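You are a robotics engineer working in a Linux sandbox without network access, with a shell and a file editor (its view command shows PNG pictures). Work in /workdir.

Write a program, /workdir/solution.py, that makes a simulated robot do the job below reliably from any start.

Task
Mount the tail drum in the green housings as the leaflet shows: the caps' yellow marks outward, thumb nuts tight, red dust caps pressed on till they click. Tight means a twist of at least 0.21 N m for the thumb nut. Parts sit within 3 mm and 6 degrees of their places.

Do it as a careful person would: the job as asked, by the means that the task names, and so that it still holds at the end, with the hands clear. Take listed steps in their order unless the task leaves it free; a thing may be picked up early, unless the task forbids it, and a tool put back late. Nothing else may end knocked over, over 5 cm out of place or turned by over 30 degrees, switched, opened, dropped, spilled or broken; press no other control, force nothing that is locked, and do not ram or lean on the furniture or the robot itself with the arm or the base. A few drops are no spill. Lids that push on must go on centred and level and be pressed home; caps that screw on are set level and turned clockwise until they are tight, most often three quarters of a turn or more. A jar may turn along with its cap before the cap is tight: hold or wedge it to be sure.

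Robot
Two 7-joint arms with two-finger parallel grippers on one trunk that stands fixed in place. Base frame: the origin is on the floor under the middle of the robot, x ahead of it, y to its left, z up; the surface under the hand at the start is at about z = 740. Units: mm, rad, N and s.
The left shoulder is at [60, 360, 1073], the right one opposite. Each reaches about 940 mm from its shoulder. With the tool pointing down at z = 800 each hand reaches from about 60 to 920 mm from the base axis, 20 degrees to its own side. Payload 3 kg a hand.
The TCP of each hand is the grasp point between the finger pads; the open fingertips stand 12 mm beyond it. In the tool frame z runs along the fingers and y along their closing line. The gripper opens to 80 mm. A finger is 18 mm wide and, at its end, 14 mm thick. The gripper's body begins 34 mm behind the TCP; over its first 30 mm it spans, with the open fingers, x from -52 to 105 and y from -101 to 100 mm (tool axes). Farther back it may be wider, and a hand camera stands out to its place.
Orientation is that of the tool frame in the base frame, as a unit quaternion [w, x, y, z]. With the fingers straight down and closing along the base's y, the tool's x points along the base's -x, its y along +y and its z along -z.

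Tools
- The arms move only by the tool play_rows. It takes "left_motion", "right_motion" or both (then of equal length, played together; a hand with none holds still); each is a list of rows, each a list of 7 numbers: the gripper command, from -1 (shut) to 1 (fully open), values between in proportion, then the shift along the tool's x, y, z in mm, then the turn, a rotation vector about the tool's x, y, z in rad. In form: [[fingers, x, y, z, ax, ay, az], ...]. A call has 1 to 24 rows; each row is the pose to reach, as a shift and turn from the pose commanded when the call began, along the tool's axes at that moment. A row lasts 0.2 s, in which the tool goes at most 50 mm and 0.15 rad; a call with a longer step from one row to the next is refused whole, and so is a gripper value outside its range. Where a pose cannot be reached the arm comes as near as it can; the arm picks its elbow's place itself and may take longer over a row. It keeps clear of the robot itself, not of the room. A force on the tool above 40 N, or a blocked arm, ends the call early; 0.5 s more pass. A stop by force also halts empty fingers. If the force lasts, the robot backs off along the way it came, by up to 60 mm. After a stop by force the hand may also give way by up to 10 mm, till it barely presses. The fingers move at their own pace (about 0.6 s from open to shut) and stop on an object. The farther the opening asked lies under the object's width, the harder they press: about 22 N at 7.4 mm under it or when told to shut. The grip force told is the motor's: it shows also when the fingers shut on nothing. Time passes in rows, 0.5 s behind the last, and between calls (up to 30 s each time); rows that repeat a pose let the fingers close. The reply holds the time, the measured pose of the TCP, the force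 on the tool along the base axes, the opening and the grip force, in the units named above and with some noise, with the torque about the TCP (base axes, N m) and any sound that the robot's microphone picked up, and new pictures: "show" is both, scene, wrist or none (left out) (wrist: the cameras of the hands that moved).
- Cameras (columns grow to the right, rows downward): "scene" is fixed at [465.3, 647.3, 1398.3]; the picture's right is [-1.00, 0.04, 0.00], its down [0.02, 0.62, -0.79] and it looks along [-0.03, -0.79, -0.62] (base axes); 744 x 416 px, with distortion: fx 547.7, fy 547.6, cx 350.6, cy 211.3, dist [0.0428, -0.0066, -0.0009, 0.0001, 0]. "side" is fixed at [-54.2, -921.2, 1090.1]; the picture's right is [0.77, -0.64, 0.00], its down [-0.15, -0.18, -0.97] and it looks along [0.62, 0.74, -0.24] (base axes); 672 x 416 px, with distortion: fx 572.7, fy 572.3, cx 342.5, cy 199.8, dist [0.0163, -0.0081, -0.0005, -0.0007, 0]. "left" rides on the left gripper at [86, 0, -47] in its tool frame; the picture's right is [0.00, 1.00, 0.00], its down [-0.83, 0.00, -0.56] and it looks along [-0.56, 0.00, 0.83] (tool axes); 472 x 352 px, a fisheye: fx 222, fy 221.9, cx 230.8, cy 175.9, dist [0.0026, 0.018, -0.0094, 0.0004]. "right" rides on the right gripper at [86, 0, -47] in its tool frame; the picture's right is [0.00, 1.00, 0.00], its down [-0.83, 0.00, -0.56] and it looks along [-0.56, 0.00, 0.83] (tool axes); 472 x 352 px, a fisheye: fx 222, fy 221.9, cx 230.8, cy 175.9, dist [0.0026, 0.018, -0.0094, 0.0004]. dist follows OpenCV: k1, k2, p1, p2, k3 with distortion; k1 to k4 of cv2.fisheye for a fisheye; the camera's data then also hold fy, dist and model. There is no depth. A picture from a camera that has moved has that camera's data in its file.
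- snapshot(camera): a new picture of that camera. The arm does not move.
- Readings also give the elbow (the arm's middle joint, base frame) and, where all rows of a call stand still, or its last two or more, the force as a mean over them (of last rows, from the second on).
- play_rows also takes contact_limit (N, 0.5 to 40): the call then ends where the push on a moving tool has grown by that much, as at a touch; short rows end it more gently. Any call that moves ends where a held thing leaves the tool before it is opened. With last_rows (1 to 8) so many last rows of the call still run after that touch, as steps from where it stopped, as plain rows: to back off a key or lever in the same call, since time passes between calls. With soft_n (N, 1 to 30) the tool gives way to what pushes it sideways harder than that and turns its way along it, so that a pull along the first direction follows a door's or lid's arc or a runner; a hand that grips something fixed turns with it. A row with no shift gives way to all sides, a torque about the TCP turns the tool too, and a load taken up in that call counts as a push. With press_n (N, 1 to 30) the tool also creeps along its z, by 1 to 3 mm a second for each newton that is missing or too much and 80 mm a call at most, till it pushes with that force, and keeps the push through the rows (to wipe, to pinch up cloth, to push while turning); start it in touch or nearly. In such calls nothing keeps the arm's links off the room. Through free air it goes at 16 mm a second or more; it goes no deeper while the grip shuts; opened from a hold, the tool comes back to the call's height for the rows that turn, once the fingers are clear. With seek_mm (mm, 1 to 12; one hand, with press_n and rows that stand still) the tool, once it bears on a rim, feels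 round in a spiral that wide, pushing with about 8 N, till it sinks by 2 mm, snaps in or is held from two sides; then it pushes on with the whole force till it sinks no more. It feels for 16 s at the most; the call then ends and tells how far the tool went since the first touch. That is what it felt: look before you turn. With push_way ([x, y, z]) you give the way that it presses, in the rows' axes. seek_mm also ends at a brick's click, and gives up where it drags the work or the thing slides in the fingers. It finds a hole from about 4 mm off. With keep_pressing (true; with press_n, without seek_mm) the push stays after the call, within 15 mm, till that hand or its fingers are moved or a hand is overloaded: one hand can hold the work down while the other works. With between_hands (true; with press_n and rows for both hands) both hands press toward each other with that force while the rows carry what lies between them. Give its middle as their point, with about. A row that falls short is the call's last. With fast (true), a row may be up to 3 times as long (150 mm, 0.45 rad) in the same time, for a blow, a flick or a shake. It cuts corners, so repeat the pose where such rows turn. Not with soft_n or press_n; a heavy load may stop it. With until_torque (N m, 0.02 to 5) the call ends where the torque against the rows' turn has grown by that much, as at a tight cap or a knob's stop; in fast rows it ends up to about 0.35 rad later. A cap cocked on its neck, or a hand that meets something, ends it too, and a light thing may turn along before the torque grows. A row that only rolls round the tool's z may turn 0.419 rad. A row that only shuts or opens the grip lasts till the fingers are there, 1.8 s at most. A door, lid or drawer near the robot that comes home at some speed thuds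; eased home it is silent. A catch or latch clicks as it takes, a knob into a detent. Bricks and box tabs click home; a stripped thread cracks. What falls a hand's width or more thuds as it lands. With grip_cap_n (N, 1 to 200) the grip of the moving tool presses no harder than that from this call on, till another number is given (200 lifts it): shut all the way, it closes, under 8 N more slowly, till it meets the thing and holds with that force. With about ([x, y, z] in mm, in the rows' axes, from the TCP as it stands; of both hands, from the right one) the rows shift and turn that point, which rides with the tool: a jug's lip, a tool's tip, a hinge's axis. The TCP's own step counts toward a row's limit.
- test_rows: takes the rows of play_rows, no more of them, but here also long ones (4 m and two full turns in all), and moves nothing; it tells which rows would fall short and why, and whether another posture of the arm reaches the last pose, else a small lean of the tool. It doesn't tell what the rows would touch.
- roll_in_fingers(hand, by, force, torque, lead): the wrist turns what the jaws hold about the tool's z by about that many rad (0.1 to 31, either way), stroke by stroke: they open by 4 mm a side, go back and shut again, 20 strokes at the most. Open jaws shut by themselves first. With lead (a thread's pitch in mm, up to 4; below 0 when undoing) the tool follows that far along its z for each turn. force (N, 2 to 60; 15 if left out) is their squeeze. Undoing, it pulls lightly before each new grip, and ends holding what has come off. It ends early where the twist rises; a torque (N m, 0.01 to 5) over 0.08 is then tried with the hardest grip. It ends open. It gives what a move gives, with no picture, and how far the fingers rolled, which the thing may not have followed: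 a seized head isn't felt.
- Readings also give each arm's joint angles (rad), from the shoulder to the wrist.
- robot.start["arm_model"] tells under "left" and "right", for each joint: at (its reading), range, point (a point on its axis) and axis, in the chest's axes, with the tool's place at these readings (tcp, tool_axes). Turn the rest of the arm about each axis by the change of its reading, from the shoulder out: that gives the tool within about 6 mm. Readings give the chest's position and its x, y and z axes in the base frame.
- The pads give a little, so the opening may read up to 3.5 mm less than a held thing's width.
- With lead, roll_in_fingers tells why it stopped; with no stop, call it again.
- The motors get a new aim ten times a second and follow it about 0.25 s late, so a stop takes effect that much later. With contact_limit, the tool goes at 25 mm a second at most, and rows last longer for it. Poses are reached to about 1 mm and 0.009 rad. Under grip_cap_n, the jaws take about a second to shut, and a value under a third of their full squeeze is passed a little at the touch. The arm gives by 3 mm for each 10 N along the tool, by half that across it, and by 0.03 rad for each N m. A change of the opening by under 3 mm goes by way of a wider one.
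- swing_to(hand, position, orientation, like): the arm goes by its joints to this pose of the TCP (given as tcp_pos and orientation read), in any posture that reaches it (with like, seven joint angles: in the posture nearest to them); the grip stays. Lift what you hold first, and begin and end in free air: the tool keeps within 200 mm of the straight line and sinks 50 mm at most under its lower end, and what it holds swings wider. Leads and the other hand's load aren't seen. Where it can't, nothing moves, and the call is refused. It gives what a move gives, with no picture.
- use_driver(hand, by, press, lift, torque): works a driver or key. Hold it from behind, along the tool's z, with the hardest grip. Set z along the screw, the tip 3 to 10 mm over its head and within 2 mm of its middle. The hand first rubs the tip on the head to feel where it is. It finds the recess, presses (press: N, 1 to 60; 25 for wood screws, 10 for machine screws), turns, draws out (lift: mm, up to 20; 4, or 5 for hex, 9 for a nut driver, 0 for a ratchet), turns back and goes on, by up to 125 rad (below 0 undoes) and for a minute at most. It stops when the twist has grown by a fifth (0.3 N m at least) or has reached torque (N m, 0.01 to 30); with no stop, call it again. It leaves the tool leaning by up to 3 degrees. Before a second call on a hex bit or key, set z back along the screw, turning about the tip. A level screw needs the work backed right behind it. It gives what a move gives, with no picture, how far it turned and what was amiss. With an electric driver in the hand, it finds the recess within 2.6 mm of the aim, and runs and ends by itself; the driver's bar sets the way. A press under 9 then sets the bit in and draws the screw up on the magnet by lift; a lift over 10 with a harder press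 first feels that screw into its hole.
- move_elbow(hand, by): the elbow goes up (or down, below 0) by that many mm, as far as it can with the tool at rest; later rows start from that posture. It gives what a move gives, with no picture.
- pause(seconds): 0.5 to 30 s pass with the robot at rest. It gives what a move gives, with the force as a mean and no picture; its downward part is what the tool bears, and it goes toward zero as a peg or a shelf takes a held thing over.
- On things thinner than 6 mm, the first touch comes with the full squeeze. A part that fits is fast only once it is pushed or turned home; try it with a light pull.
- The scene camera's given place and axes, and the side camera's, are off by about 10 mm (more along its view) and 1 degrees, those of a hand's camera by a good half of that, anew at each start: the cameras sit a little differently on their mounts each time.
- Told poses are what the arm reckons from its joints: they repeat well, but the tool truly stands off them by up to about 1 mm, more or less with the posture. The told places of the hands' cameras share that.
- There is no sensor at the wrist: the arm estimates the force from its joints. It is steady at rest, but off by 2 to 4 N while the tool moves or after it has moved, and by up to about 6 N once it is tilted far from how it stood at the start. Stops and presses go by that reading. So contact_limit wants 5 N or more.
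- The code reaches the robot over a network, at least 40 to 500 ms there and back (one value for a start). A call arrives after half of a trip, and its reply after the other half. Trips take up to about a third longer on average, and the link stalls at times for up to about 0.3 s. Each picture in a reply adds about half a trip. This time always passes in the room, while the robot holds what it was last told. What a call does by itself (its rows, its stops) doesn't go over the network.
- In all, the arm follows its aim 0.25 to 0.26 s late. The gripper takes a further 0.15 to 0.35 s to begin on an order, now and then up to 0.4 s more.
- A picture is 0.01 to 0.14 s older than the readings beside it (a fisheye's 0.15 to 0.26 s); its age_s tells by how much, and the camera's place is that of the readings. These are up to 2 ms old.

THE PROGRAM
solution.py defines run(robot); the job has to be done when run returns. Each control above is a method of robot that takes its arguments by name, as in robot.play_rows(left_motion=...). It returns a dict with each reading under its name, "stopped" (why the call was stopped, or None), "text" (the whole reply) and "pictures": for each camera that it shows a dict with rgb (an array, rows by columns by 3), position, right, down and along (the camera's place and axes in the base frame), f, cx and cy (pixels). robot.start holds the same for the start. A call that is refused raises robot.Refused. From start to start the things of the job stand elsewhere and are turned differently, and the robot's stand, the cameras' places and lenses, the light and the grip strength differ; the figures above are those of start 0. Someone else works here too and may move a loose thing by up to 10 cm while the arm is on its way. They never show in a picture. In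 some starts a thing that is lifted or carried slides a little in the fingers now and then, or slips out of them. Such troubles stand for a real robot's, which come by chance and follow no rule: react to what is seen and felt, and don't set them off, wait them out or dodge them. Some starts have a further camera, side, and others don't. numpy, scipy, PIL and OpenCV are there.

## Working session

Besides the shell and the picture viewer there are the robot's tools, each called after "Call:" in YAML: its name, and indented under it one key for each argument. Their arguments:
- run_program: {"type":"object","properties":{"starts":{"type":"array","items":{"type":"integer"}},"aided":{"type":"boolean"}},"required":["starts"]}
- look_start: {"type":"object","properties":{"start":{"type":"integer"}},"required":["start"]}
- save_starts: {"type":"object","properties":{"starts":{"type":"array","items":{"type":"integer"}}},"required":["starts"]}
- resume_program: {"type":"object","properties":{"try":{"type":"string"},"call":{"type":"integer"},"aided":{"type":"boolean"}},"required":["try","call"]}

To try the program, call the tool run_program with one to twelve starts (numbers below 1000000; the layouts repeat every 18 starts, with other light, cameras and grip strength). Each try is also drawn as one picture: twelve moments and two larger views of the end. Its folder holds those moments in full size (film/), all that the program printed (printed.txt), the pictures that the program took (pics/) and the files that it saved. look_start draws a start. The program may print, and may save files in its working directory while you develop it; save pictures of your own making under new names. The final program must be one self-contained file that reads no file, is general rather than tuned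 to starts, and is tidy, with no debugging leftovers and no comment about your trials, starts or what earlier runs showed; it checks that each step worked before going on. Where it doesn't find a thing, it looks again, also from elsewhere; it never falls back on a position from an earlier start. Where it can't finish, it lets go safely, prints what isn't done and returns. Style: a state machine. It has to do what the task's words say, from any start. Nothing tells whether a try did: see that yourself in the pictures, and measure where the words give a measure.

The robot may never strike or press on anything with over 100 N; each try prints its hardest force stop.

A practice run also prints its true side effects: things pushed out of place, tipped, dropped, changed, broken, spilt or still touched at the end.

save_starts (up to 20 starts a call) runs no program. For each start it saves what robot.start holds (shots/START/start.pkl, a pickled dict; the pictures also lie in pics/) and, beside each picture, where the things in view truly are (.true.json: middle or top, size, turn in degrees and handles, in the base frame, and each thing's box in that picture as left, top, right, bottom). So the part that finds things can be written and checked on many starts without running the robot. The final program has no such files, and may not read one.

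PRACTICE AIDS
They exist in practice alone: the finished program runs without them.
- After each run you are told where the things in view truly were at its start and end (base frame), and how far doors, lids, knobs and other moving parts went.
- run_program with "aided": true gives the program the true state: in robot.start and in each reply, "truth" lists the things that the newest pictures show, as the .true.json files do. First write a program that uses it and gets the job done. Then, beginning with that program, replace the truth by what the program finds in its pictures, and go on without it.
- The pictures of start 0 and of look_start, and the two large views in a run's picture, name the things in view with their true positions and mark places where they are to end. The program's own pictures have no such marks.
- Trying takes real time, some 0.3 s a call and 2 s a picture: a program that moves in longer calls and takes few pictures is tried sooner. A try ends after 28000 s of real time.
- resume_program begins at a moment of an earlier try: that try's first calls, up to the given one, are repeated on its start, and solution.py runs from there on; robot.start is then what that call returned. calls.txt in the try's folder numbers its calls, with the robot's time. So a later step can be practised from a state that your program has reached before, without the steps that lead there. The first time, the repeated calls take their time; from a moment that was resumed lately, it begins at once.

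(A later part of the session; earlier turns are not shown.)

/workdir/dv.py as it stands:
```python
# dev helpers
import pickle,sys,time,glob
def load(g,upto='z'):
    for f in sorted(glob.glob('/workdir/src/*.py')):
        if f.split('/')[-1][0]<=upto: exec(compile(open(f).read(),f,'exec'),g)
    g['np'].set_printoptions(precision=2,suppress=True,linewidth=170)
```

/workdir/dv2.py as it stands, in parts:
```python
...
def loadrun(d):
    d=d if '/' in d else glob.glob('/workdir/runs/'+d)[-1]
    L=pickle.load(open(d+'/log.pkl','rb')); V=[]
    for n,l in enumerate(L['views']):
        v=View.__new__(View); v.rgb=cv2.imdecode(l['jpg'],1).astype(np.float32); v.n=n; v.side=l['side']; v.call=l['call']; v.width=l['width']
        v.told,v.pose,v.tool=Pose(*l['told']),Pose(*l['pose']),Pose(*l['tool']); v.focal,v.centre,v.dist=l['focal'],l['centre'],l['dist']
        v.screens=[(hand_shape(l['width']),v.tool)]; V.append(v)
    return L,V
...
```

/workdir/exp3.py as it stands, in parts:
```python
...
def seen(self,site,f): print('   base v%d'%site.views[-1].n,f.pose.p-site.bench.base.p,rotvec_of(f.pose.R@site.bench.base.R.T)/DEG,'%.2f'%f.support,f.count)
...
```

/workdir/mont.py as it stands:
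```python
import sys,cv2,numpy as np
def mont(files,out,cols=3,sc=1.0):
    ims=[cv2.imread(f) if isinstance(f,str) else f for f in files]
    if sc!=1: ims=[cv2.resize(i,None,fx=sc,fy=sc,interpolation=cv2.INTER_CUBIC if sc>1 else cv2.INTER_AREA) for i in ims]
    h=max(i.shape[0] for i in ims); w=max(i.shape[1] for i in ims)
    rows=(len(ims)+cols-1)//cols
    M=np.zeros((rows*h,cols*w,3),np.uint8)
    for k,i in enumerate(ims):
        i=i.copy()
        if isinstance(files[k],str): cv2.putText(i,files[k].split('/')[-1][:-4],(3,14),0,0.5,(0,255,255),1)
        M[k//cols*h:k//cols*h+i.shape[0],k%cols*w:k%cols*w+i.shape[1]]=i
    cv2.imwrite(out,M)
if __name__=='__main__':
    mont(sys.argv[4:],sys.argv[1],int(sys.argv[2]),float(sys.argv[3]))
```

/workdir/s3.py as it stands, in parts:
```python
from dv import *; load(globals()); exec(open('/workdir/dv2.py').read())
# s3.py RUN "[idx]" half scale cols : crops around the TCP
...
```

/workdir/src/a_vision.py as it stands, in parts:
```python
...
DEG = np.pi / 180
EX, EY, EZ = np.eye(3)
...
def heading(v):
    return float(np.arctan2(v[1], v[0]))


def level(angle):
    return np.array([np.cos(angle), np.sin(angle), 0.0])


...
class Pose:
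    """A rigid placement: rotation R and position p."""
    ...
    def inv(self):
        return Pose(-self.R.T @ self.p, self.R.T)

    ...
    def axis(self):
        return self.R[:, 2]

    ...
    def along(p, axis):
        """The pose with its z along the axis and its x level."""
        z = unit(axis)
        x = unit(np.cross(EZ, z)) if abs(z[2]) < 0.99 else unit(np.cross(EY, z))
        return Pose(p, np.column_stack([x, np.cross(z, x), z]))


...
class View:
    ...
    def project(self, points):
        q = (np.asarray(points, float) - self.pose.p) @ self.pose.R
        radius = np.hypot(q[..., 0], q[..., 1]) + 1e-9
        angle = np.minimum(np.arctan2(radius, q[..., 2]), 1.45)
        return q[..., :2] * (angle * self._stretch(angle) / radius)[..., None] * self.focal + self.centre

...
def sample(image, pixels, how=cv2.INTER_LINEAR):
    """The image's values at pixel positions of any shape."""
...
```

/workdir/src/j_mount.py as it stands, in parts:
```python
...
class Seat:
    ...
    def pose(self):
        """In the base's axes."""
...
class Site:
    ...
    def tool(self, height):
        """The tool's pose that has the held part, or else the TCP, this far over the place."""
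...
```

View /workdir/v/a.png

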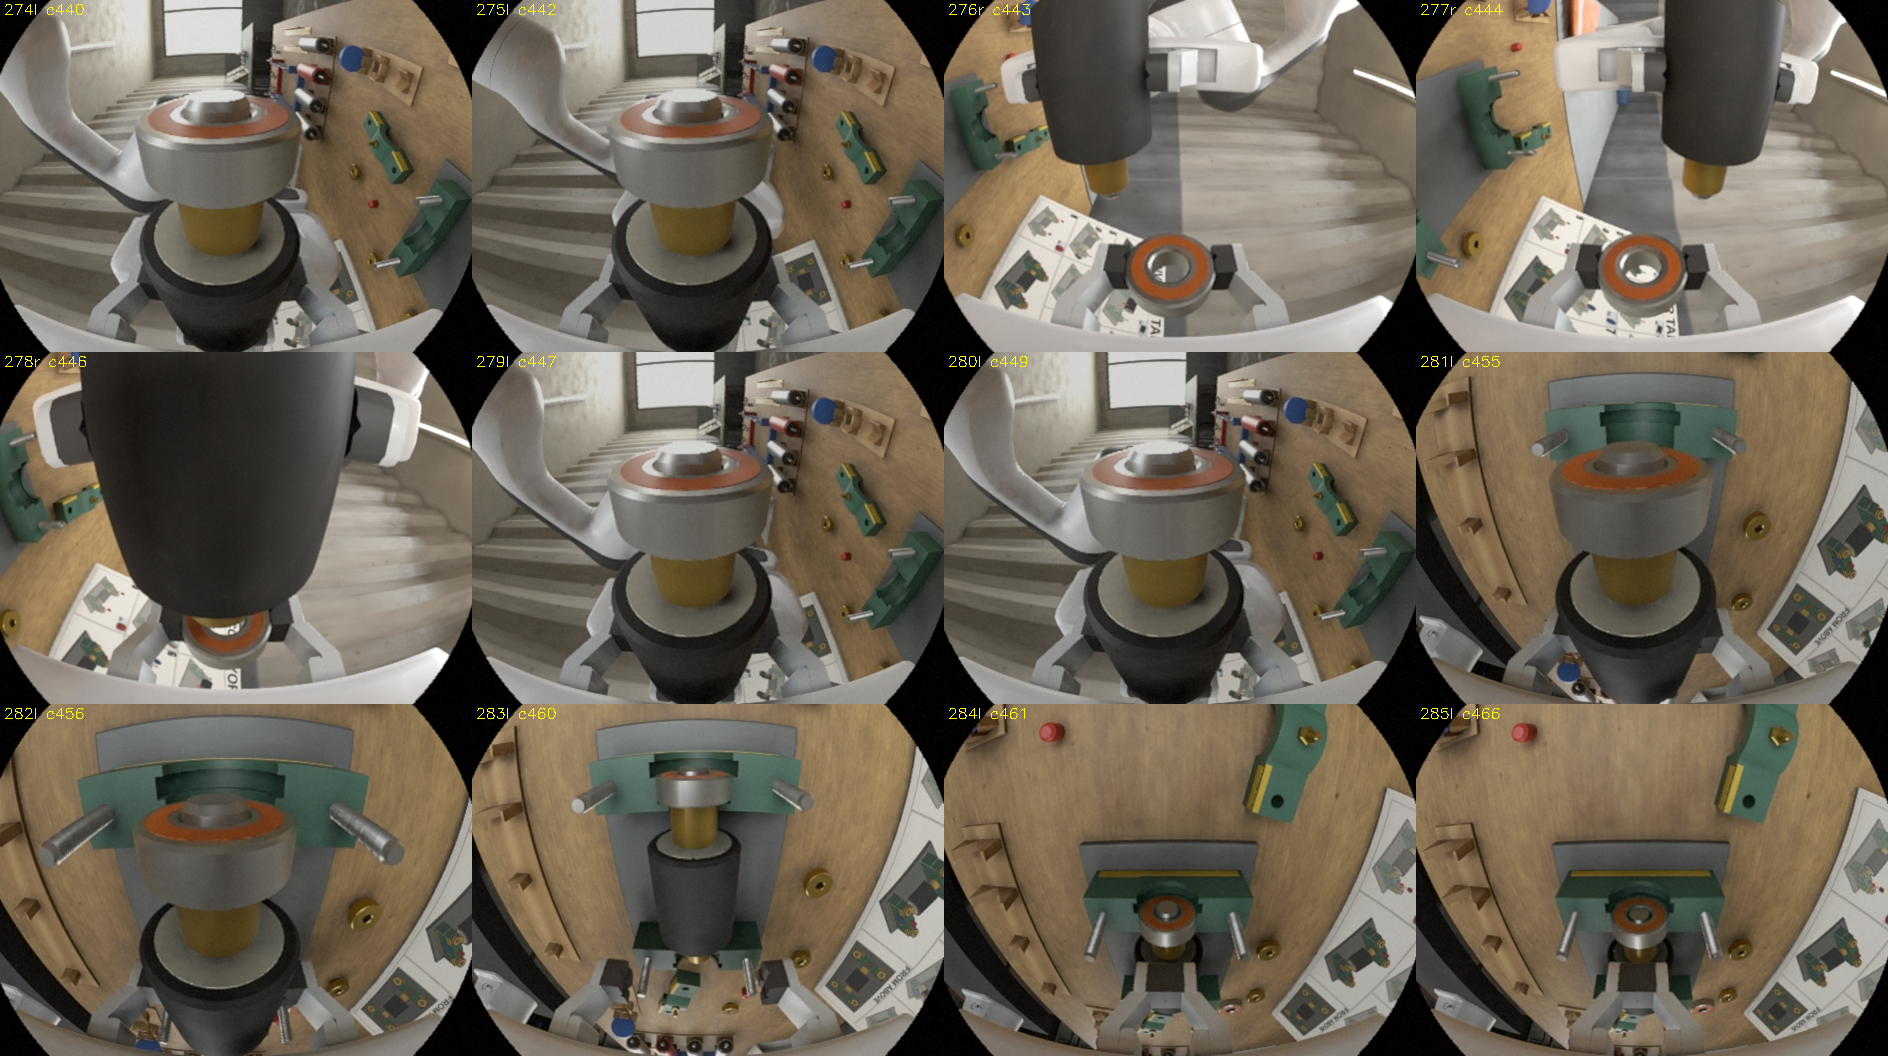

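```bash
cd /workdir; for s in 0 5 8; do echo start $s; grep -E 'near v|SCAN 1|MISS|rings' runs/021_start$s/printed.txt | awk '/bearing., -1/{f=1} f' | sed 's/   near //; s/shaft //; s/axis.*//; s/rings.*/RINGS/' | tr '\n' ';' | cut -c1-2200; echo; done
```

```text
start 0
   RINGS;v125 0.25 0.4 [1.0];v132 0.0 0.7 [0.97];v133 0.0 0.7 [0.96];v134 0.0 0.7 [0.97];SCAN 1 (0, 0) 0.0 0.0 0.0 depth 9.2 ;v134 0.0 0.7 [0.97];v138 0.0 0.7 [0.97];v139 0.0 0.7 [0.97];v140 0.0 0.7 [0.98];SCAN 1 (0, 0.8) 0.0 0.0 0.0 depth 9.3 ;v140 0.0 0.7 [0.98];v144 0.0 0.7 [0.98];v145 None 0.7 [0.49];v146 0.0 0.7 [0.98];SCAN 1 (0, -0.8) 0.0 None 0.0 depth 9.6 ;v146 0.0 0.7 [0.98];v150 0.0 0.7 [0.98];v151 0.0 0.7 [0.97];v152 0.0 0.7 [0.98];SCAN 1 (0, 1.6) 0.0 0.0 0.0 depth 9.3 ;v152 0.0 0.7 [0.98];v156 0.0 0.7 [0.98];v157 None 0.7 [0.48];v158 0.0 0.7 [0.98];SCAN 1 (0, -1.6) 0.0 None 0.0 depth 8.9 ;v158 0.0 0.7 [0.98];v162 0.0 0.7 [0.98];v163 -0.25 0.7 [0.94];v164 None 0.7 [0.48];SCAN 1 (0.8, 0) 0.0 -0.25 None depth 8.9 ;v166 0.25 0.4 [1.0];v170 0.0 0.7 [0.96];v171 0.0 0.7 [0.96];v172 0.0 0.7 [0.98];SCAN 1 (-0.8, 0) 0.0 0.0 0.0 depth 8.8 ;v172 0.0 0.7 [0.98];v176 0.0 0.7 [0.97];v177 -0.25 0.7 [0.94];v178 None 0.7 [0.48];SCAN 1 (1.6, 0) 0.0 -0.25 None depth 9.5 ;v180 0.25 0.4 [1.0];v184 0.0 0.7 [0.96];v185 0.0 0.7 [0.96];v186 0.0 0.7 [0.97];SCAN 1 (-1.6, 0) 0.0 0.0 0.0 depth 9.4 ;v186 0.0 0.7 [0.97];v190 0.0 0.7 [0.97];v191 0.0 0.7 [0.97];   RINGS;

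start 5
   RINGS;v218 0.0 0.4 [1.0];v225 0.0 0.4 [0.98];v226 0.25 0.4 [0.99];v227 0.0 0.4 [0.98];SCAN 1 (0, 0) 0.0 0.25 0.0 depth 9.6 ;v227 0.0 0.4 [0.98];v231 0.0 0.4 [0.98];v232 0.25 0.4 [0.98];v233 0.0 0.4 [0.98];SCAN 1 (0, 0.8) 0.0 0.25 0.0 depth 9.4 ;v233 0.0 0.4 [0.98];v237 0.0 0.4 [0.98];v238 None 0.4 [0.66];v239 0.0 0.4 [0.98];SCAN 1 (0, -0.8) 0.0 None 0.0 depth 9.3 ;v239 0.0 0.4 [0.98];v243 0.0 0.4 [0.98];v244 0.25 0.4 [0.99];v245 0.0 0.4 [0.98];SCAN 1 (0, 1.6) 0.0 0.25 0.0 depth 8.7 ;v245 0.0 0.4 [0.98];v249 -1.0 0.4 [0.72];v250 0.0 0.4 [0.98];v251 0.0 0.4 [0.99];SCAN 1 (0, -1.6) -1.0 0.0 0.0 depth 8.3 ;v251 0.0 0.4 [0.99];v255 0.0 0.4 [0.98];v256 -1.25 0.4 [0.73];v257 -1.25 0.4 [0.73];SCAN 1 (0.8, 0) 0.0 -1.25 -1.25 depth 9.3 ;v257 0.0 -0.8 [0.73];v261 1.5 -0.8 [0.98];v262 0.0 -0.8 [0.71];v263 1.0 -0.8 [0.97];SCAN 1 (-0.8, 0) 1.5 0.0 1.0 depth 8.2 ;v263 0.0 0.2 [0.97];v267 -1.0 0.2 [0.71];v268 None 0.2 [0.68];v269 0.0 0.2 [0.98];SCAN 1 (1.6, 0) -1.0 None 0.0 depth 9.3 ;v269 0.0 0.2 [0.98];v273 0.25 0.2 [0.98];v274 -1.0 0.2 [0.71];v275 0.0 0.2 [0.98];SCAN 1 (-1.6, 0) 0.25 -1.0 0.0 depth 8.5 ;v275 0.0 0.2 [0.98];v279 -1.0 0.2 [0.73];v280 -1.0 0.2 [0.72];   RINGS;

start 8
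   RINGS;v126 0.25 0.4 [1.0];v145 0.0 0.7 [0.99];v146 0.0 0.7 [0.98];v147 0.0 0.7 [0.99];SCAN 1 (0, 0) 0.0 0.0 0.0 depth 9.2 ;v147 0.0 0.7 [0.99];v151 0.0 0.7 [0.99];v152 -0.25 0.7 [0.95];v153 0.0 0.7 [0.99];SCAN 1 (0, 0.8) 0.0 -0.25 0.0 depth 9.6 ;v153 0.0 0.7 [0.99];v157 0.0 0.7 [0.99];v158 0.0 0.7 [0.99];v159 0.0 0.7 [0.99];SCAN 1 (0, -0.8) 0.0 0.0 0.0 depth 9.4 ;v159 0.0 0.7 [0.99];v163 0.0 0.7 [0.99];v164 0.0 0.7 [0.98];v165 0.0 0.7 [0.99];SCAN 1 (0, 1.6) 0.0 0.0 0.0 depth 9.8 ;v165 0.0 0.7 [0.99];v169 0.0 0.7 [0.99];v170 -0.25 0.7 [0.95];v171 0.0 0.7 [0.99];SCAN 1 (0, -1.6) 0.0 -0.25 0.0 depth 9.9 ;v171 0.0 0.7 [0.99];v175 0.0 0.7 [0.99];v176 0.0 0.7 [0.98];v177 0.0 0.7 [0.99];SCAN 1 (0.8, 0) 0.0 0.0 0.0 depth 9.4 ;v177 0.0 0.7 [0.99];v181 0.0 0.7 [0.99];v182 0.0 0.7 [0.98];v183 0.0 0.7 [0.99];SCAN 1 (-0.8, 0) 0.0 0.0 0.0 depth 9.1 ;v183 0.0 0.7 [0.99];v187 0.0 0.7 [0.99];v188 -0.25 0.7 [0.97];v189 0.0 0.7 [0.99];SCAN 1 (1.6, 0) 0.0 -0.25 0.0 depth 9.2 ;v189 0.0 0.7 [0.99];v193 0.0 0.7 [0.99];v194 0.0 0.7 [0.98];v195 0.0 0.7 [0.99];SCAN 1 (-1.6, 0) 0.0 0.0 0.0 depth 9.7 ;v195 0.0 0.7 [0.99];v199 0.0 0.7 [0.99];v200 0.0 0.7 [0.99];   RINGS;
```

```bash
cd /workdir; cat > s2.py <<'E'
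from dv import *; load(globals()); exec(open('/workdir/dv2.py').read())
ims=[]
for run,idx in (('021_start5',[218,225,226,233,239,245,251,257,263,269,275,280]),('021_start0',[125,132,133,152,164,191]),('021_start8',[126,145,146,171,188,200])):
    L,V=loadrun(run)
    for i in idx:
        v=V[i]; c=v.project(v.tool([76,0,-4])).astype(int); im=v.rgb.astype(np.uint8)[:,:,::-1][c[1]-50:c[1]+50,c[0]-95:c[0]+95]
        im=cv2.resize(im,None,fx=1.7,fy=1.7,interpolation=cv2.INTER_CUBIC); cv2.putText(im,run[9:]+' %d'%i,(3,14),0,0.5,(0,255,255),1); ims.append(im)
mont(ims,'/workdir/v/a.png',6)
E
python s2.py
```

```text
(no output)
```

View /workdir/v/a.png

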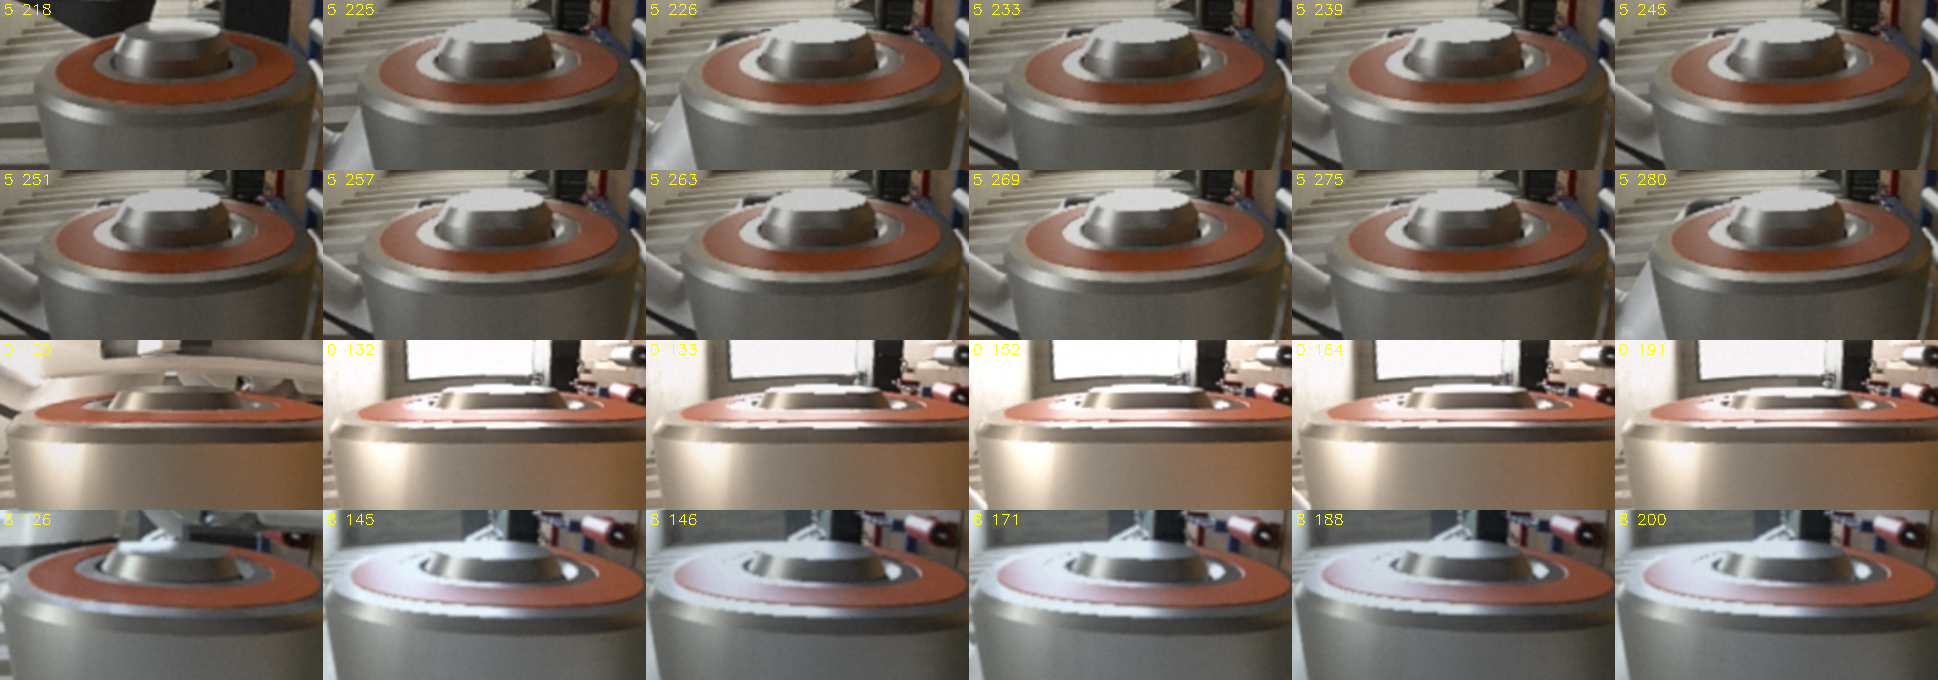

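```bash
cd /workdir; for s in 0 3 5 8; do echo start $s; grep -E 'near v|SCAN -1|MISS|rings' runs/021_start$s/printed.txt | awk '/bearing., -1/{exit} 1' | sed 's/   near v//; s/shaft //; s/depth.*//; s/rings.*/RINGS/; s/SCAN -1 \(([^)]*)\).*/\1/' | tr '\n' ';' | cut -c1-2000; echo; done
```

```text
start 0
37 0.75 -8.0 [1.0];44 0.0 -7.2 [0.99];45 0.0 -7.2 [0.99];   RINGS;46 0.0 -7.2 [0.99];56 0.0 -7.2 [0.95];57 0.25 -7.2 [1.0];   RINGS;58 0.0 -7.2 [1.0];65 0.0 -7.2 [0.86];66 0.0 -7.2 [0.99];67 0.0 -7.2 [0.97];(0, 0);67 0.0 -7.2 [0.97];71 0.0 -7.2 [0.86];72 0.0 -7.2 [0.99];73 0.0 -7.2 [0.97];(0, 0.8);73 0.0 -7.2 [0.97];77 0.0 -7.2 [0.83];78 0.0 -7.2 [0.37, 0.99];79 0.0 -7.2 [0.96];(0, -0.8);79 0.0 -7.2 [0.96];83 0.0 -7.2 [0.86];84 0.0 -7.2 [0.99];85 0.0 -7.2 [0.96];(0, 1.6);85 0.0 -7.2 [0.96];89 0.0 -7.2 [0.84];90 None -7.2 [-0.31, 0.66];91 None -7.2 [0.3, 0.06, 0.03];(0, -1.6);93 1.0 -8.0 [0.99];97 -0.25 -7.0 [0.8];98 0.0 -7.0 [0.99];99 0.0 -7.0 [0.97];(0.8, 0);99 0.0 -7.0 [0.97];103 -0.25 -7.0 [0.81];104 0.0 -7.0 [0.64, 0.99];105 0.0 -7.0 [0.97];(-0.8, 0);105 0.0 -7.0 [0.97];109 0.0 -7.0 [0.87];110 0.0 -7.0 [0.96];111 0.0 -7.0 [0.96];(1.6, 0);111 0.0 -7.0 [0.96];115 0.0 -7.0 [0.83];116 0.0 -7.0 [0.99];117 0.0 -7.0 [0.98];(-1.6, 0);117 0.0 -7.0 [0.98];121 0.0 -7.0 [0.85];122 0.0 -7.0 [0.99];

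start 3
43 -0.25 -8.0 [1.0];50 0.0 -8.2 [0.99];51 0.0 -8.2 [0.99];   RINGS;52 0.0 -8.2 [0.99];65 0.0 -8.2 [0.81];66 0.0 -8.2 [0.99];   RINGS;67 0.0 -8.2 [0.99];74 0.0 -8.2 [0.71];75 0.25 -8.2 [0.96];76 0.0 -8.2 [0.93];(0, 0);76 0.0 -8.2 [0.93];80 0.0 -8.2 [0.73];81 0.0 -8.2 [0.99];82 0.0 -8.2 [0.92];(0, 0.8);82 0.0 -8.2 [0.92];86 None -8.2 [0.7, -0.09];87 0.0 -8.2 [0.97];88 0.0 -8.2 [0.93];(0, -0.8);88 0.0 -8.2 [0.93];92 0.0 -8.2 [0.72];93 0.25 -8.2 [0.39, 0.97];94 0.25 -8.2 [0.92];(0, 1.6);94 0.0 -8.0 [0.92];98 None -8.0 [0.65, 0.26];99 0.0 -8.0 [0.44, 0.9];100 0.0 -8.0 [0.91];(0, -1.6);100 0.0 -8.0 [0.91];104 -0.25 -8.0 [0.73];105 0.0 -8.0 [0.43, 0.96];106 0.0 -8.0 [0.92];(0.8, 0);106 0.0 -8.0 [0.92];110 0.0 -8.0 [0.7];111 0.0 -8.0 [0.43, 0.97];112 0.0 -8.0 [0.92];(-0.8, 0);112 0.0 -8.0 [0.92];116 0.0 -8.0 [0.75];117 0.0 -8.0 [0.89];118 0.0 -8.0 [0.92];(1.6, 0);118 0.0 -8.0 [0.92];122 None -8.0 [0.7, 0.26];123 0.0 -8.0 [0.4, 0.98];124 0.0 -8.0 [0.92];(-1.6, 0);124 0.0 -8.0 [0.92];128 None -8.0 [0.69, -0.12];129 0.0 -8.0 [0.41, 0.98];130 0.0 -8.0 [0.91];MISS bearing 1;   RINGS;130 0.0 -8.0 [0.91];134 0.0 -8.0 [0.73];135 0.0 -8.0 [0.4, 0.98];136 0.0 -8.0 [0.92];(0, 0);136 0.0 -8.0 [0.92];140 0.0 -8.0 [0.72];141 0.0 -8.0 [0.39, 0.98];142 0.0 -8.0 [0.92];(0, 0.8);142 0.0 -8.0 [0.92];146 None -8.0 [0.67];147 0.25 -8.0 [0.44, 0.9];148 0.25 -8.0 [0.92];(0, -0.8);148 0.0 -7.8 [0.92];152 0.0 -7.8 [0.73];153 0.0 -7.8 [0.41, 0.98];154 0.0 -7.8 [0.91];(0, 1.6);154 0.0 -7.8 [0.91];158 None -7.8 [0.68, 0.43];159 0.0 -7.8 [0.42, 0.94];160 0.0 -7.8 [0.94];(0, -1.6);160 0.0 -7.8 [0.94];164 0.0 -7.8 [0.71];165 0.0 -7.8 [0.45, 0.9];166 0.0 -7.8 [0.94];(0.8, 0);166 0.0 -7.8 [0.94];170 None -7.8 [0.7, -0.13];171 0.0 -7.8 [0.98];172 0.0 -7.8 [0.92];(-0.8, 0);172 0.0 -7.8 [0.92];176 0.0 -7.8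 [0.73];177 0.0 -7.8 [0.43, 0.85];178 0.0 -7.8 [0.93];(1.6, 0);178 0.0 -7.8 [0.93];182 0.0 -7.8 [0.7];183 0.0 -7.8 [0.98];184 0.0 -7.8 [0.93];(-1.6, 0);184 0.0 -7.8 [0.93];188 0.0 -7.8 [0.73];189 0.0 -7.8 [0

start 5
40 0.0 -8.0 [1.0];47 0.0 -8.0 [1.0];48 0.0 -8.0 [1.0];   RINGS;49 0.0 -8.0 [1.0];TROUBLE While putting on the spacers and beaRINGS;55 0.0 -8.0 [0.99];TROUBLE While putting on the spacers and beaRINGS;76 0.0 -8.0 [0.99];91 0.0 -8.0 [0.98];92 0.0 -8.0 [0.99];   RINGS;93 0.0 -8.0 [1.0];100 0.0 -8.0 [0.95];101 0.0 -8.0 [0.99];102 0.0 -8.0 [1.0];(0, 0);102 0.0 -8.0 [1.0];106 0.0 -8.0 [0.96];107 1.75 -8.0 [0.92];108 0.0 -8.0 [1.0];(0, 0.8);108 0.0 -8.0 [1.0];112 0.0 -8.0 [0.95];113 0.0 -8.0 [0.99];114 0.0 -8.0 [1.0];(0, -0.8);114 0.0 -8.0 [1.0];118 0.0 -8.0 [0.96];119 -0.25 -8.0 [0.99];120 -0.25 -8.0 [1.0];(0, 1.6);120 0.0 -8.2 [1.0];124 0.25 -8.2 [0.96];125 0.25 -8.2 [0.98];126 0.25 -8.2 [1.0];(0, -1.6);126 0.0 -8.0 [1.0];130 0.0 -8.0 [0.96];131 0.0 -8.0 [0.99];132 0.0 -8.0 [1.0];(0.8, 0);132 0.0 -8.0 [1.0];136 0.0 -8.0 [0.95];137 0.0 -8.0 [0.99];138 0.0 -8.0 [1.0];(-0.8, 0);138 0.0 -8.0 [1.0];142 0.0 -8.0 [0.96];143 0.25 -8.0 [0.91];144 0.0 -8.0 [1.0];(1.6, 0);144 0.0 -8.0 [1.0];148 0.0 -8.0 [0.96];149 0.0 -8.0 [0.99];150 0.0 -8.0 [1.0];(-1.6, 0);150 0.0 -8.0 [1.0];154 0.0 -8.0 [0.96];155 2.0 -8.0 [0.91];156 0.0 -8.0 [1.0];MISS bearing 1;   RINGS;156 0.0 -8.0 [1.0];160 0.0 -8.0 [0.96];161 2.25 -8.0 [0.91];162 0.0 -8.0 [1.0];(0, 0);162 0.0 -8.0 [1.0];166 0.0 -8.0 [0.96];167 0.0 -8.0 [0.99];168 0.0 -8.0 [1.0];(0, 0.8);168 0.0 -8.0 [1.0];172 0.0 -8.0 [0.95];173 1.5 -8.0 [0.92];174 0.0 -8.0 [1.0];(0, -0.8);174 0.0 -8.0 [1.0];178 0.0 -8.0 [0.95];179 0.0 -8.0 [0.99];180 0.0 -8.0 [1.0];(0, 1.6);180 0.0 -8.0 [1.0];184 0.0 -8.0 [0.9];185 2.5 -8.0 [0.91];186 0.25 -8.0 [0.99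];(0, -1.6);186 0.0 -7.8 [0.99];190 -0.25 -7.8 [0.96];191 2.0 -7.8 [0.91];192 0.0 -7.8 [0.99];(0.8, 0);192 0.0 -7.8 [0.99];196 -0.25 -7.8 [0.94];197 0.0 -7.8 [0.98];198 0.0 -7.8 [0.99];(-0.8, 0);198 0.0 -7.8 [0.99];202 -0.25 -7.8 [0.95];203 -0.25 -7.8 [0.99];204 0.0 -7.8 [0.99];(1.6, 0);204 0.0 -7.8 [0.99];208 -0.25 -7.8 [0.96];209 0.0 -7.8 [0.99];210 0.0 -7.8 [0.99];(-1.6, 0);210 0.0 -7.8 [0.99];214 0.0 -7.8 [

start 8
43 0.5 -8.0 [1.0];50 0.0 -7.5 [1.0];51 0.0 -7.5 [1.0];   RINGS;52 0.0 -7.5 [1.0];59 0.0 -7.5 [0.93];60 0.5 -7.5 [0.99];   RINGS;61 0.0 -7.5 [0.99];68 0.0 -7.5 [0.87];69 0.0 -7.5 [0.99];70 0.0 -7.5 [1.0];(0, 0);70 0.0 -7.5 [1.0];74 0.0 -7.5 [0.88];75 0.0 -7.5 [0.99];76 0.0 -7.5 [1.0];(0, 0.8);76 0.0 -7.5 [1.0];80 0.0 -7.5 [0.86];81 0.25 -7.5 [0.98];82 0.0 -7.5 [1.0];(0, -0.8);82 0.0 -7.5 [1.0];86 0.0 -7.5 [0.9];87 0.0 -7.5 [0.99];88 0.0 -7.5 [1.0];(0, 1.6);88 0.0 -7.5 [1.0];92 0.0 -7.5 [0.83];93 0.25 -7.5 [0.99];94 0.25 -7.5 [0.99];(0, -1.6);94 0.0 -7.2 [0.99];98 -0.25 -7.2 [0.87];99 0.0 -7.2 [0.99];100 0.0 -7.2 [0.99];(0.8, 0);100 0.0 -7.2 [0.99];104 -0.25 -7.2 [0.88];105 0.0 -7.2 [0.99];106 0.0 -7.2 [0.99];(-0.8, 0);106 0.0 -7.2 [0.99];110 -0.25 -7.2 [0.83];111 0.0 -7.2 [0.98];112 0.0 -7.2 [1.0];(1.6, 0);112 0.0 -7.2 [1.0];116 0.0 -7.2 [0.87];117 0.0 -7.2 [0.98];118 0.0 -7.2 [0.99];(-1.6, 0);118 0.0 -7.2 [0.99];122 0.0 -7.2 [0.89];123 0.0 -7.2 [0.99];
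```

```bash
cd /workdir; cat > s2.py <<'E'
from dv import *; load(globals()); exec(open('/workdir/dv2.py').read())
import re
def drum_of(L,i):
    n=[n for n in L['notes'] if n[0]=='drum' and n[1]==[i]]
    return n
ims=[]
cases={'021_start0':(37,[37,45,56,57,65,66,78,90,91,93,110,125,132]),'021_start3':(43,[43,51,65,66,74,75,99,117,147,177,183,188,189]),'021_start5':(40,[40,48,91,92,100,101,107,143,155,161,185,218,225]),'021_start8':(43,[43,51,59,60,68,69,81,93,111,117,123,126,145])}
for run,(r,idx) in cases.items():
    L,V=loadrun(run)
    for i in idx:
        v=V[i]; c=v.project(v.tool([84,0,-3])).astype(int); im=v.rgb.astype(np.uint8)[:,:,::-1][c[1]-45:c[1]+45,c[0]-60:c[0]+60]
        im=cv2.resize(im,None,fx=1.25,fy=1.25,interpolation=cv2.INTER_CUBIC); cv2.putText(im,run[9:]+' %d'%i,(3,14),0,0.5,(0,255,255),1); ims.append(im)
mont(ims,'/workdir/v/a.png',13)
E
python s2.py
```

```text
Traceback (most recent call last):
  File "/workdir/s2.py", line 12, in <module>
    im=cv2.resize(im,None,fx=1.25,fy=1.25,interpolation=cv2.INTER_CUBIC); cv2.putText(im,run[9:]+' %d'%i,(3,14),0,0.5,(0,255,255),1); ims.append(im)
cv2.error: OpenCV(4.12.0) /io/opencv/modules/imgproc/src/resize.cpp:4208: error: (-215:Assertion failed) !ssize.empty() in function 'resize'
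```

View /workdir/v/a.png

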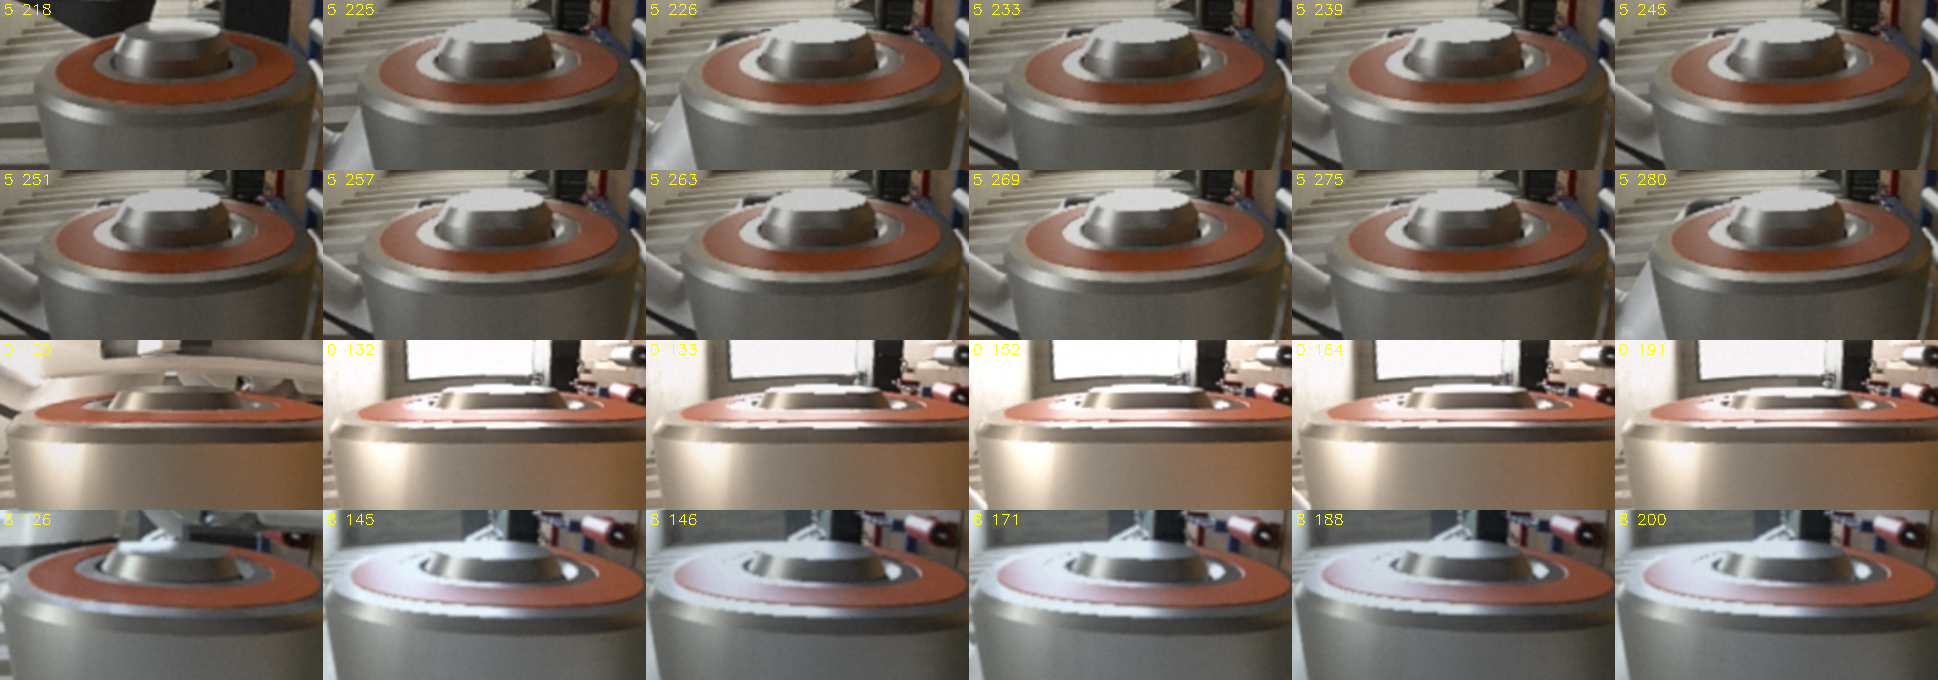

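```bash
cd /workdir; sed -i 's/c=v.project(v.tool(\[84,0,-3\])).astype(int); im=v.rgb.astype(np.uint8)\[:,:,::-1\]\[c\[1\]-45:c\[1\]+45,c\[0\]-60:c\[0\]+60\]/c=v.project(v.tool([84,0,-3])).astype(int); im=cv2.getRectSubPix(v.rgb.astype(np.uint8)[:,:,::-1].copy(),(120,100),(float(c[0]),float(c[1])))/' s2.py; python s2.py
```

```text
(no output)
```

View /workdir/v/a.png

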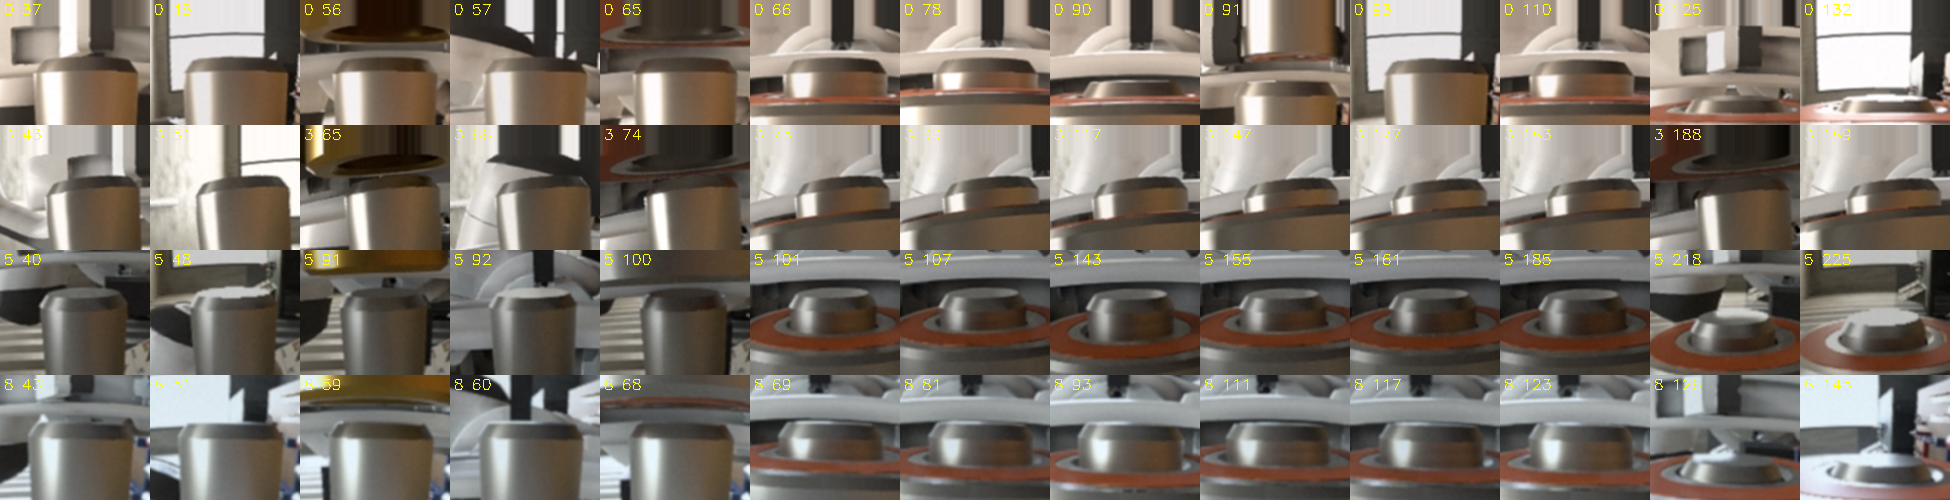

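```bash
cd /workdir; cat > s2.py <<'E'
from dv import *; load(globals()); exec(open('/workdir/dv2.py').read())
import re
def drum_of(L,V,i):
    n=[n for n in L['notes'] if n[0]=='drum' and n[1]==[i]][0]; p=Pose(*n[2]); a=p.axis*np.sign(-(p.axis@V[i].tool.R[:,0])); return Pose.along(p.p,a)
def strip(v,drum,radius,zs,span=55):
    arc=np.array([radius*level(heading(drum.inv(v.pose.p))+a) for a in np.linspace(-span,span,25)*DEG])
    return sample(v.opponent,v.project(drum(arc+zs[:,None,None]*EZ)))
def match(ref,big):
    sc=[]
    for k in range(len(big)-len(ref)+1):
        w=big[k:k+len(ref)]; sc.append(np.corrcoef(ref[...,0].ravel(),w[...,0].ravel())[0,1])
    return np.array(sc)
for run in ('021_start0','021_start3','021_start5','021_start8'):
    L,V=loadrun(run); txt=open(f'runs/{run}/printed.txt').read()
    N=[(int(a),b,float(c)) for a,b,c in re.findall(r'near v(\d+) (\S+) shaft (\S+)',txt)]
    r=N[0]; z0=-84+float(r[1])
    ref=strip(V[r[0]],drum_of(L,V,r[0]),8,z0+np.arange(1.5,-1.6,-.25))
    out=[]; seen=set()
    for i,b,c in N:
        if i in seen: continue
        seen.add(i)
        sc=match(ref,strip(V[i],drum_of(L,V,i),8,z0+np.arange(1.5+1.5,-1.6-1.5,-.25)))
        kind='B' if c>-3 else ('after' if V[i-1].side=='left' and V[i-2].side=='right' and V[i-1].call+2==V[i].call else 'x')
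        if kind!='x' and (kind=='after' or len([o for o in out if o[0]=='B'])<5): out.append('%s%d:%.2f@%.2f'%(kind[0],i,sc.max(),1.5-.25*sc.argmax()))
    print(run,' '.join(out))
E
python s2.py
```

```text
021_start0 a45:0.98@0.00 a57:0.99@0.25 a66:0.99@0.00 a72:0.99@0.00 a78:0.99@0.00 a84:0.99@0.00 a90:0.50@1.50 a98:0.99@0.25 a104:0.99@0.25 a110:0.95@0.50 a116:0.99@0.25 a122:0.99@0.25 B125:0.45@0.25 B132:0.43@-1.50 B133:0.43@-1.50 B134:0.43@-1.50 B138:0.43@-1.50
021_start3 a51:0.98@0.00 a66:0.99@0.00 a75:0.99@0.00 a81:0.99@0.00 a87:0.97@0.00 a93:0.98@0.00 a99:0.92@0.00 a105:0.97@0.00 a111:0.98@0.00 a117:0.88@0.25 a123:0.98@0.25 a129:0.98@0.25 a135:0.98@0.25 a141:0.98@0.25 a147:0.91@0.25 a153:0.98@0.25 a159:0.94@0.50 a165:0.90@0.50 a171:0.98@0.50 a177:0.84@0.50 a183:0.98@0.50 a189:0.98@0.50 B192:0.56@-0.50 B202:0.16@-1.50 B205:0.52@0.25 B210:0.59@-0.75 B213:0.58@-0.50
021_start5 a48:0.97@0.00 a92:0.97@0.00 a101:0.98@-0.25 a107:0.99@-0.25 a113:0.98@-0.25 a119:0.99@-0.25 a125:0.97@-0.25 a131:0.98@0.00 a137:0.98@0.00 a143:0.91@-0.25 a149:0.98@0.00 a155:0.99@0.00 a161:0.98@0.00 a167:0.98@0.00 a173:0.98@0.00 a179:0.98@0.00 a185:0.97@0.00 a191:0.98@0.00 a197:0.98@0.00 a203:0.98@0.00 a209:0.98@0.00 a215:0.97@0.00 B218:-0.18@1.50 B225:0.37@-1.00 B226:0.38@-1.00 B227:0.42@-1.00 B231:0.41@-1.00
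021_start8 a51:0.99@0.00 a60:0.98@0.50 a69:0.97@0.00 a75:0.98@0.00 a81:0.98@0.25 a87:0.98@0.00 a93:0.99@0.25 a99:0.98@0.25 a105:0.98@0.25 a111:0.97@0.00 a117:0.97@0.25 a123:0.98@0.25 B126:0.46@1.50 B145:0.41@1.50 B146:0.41@1.50 B147:0.41@1.50 B151:0.41@1.50
```

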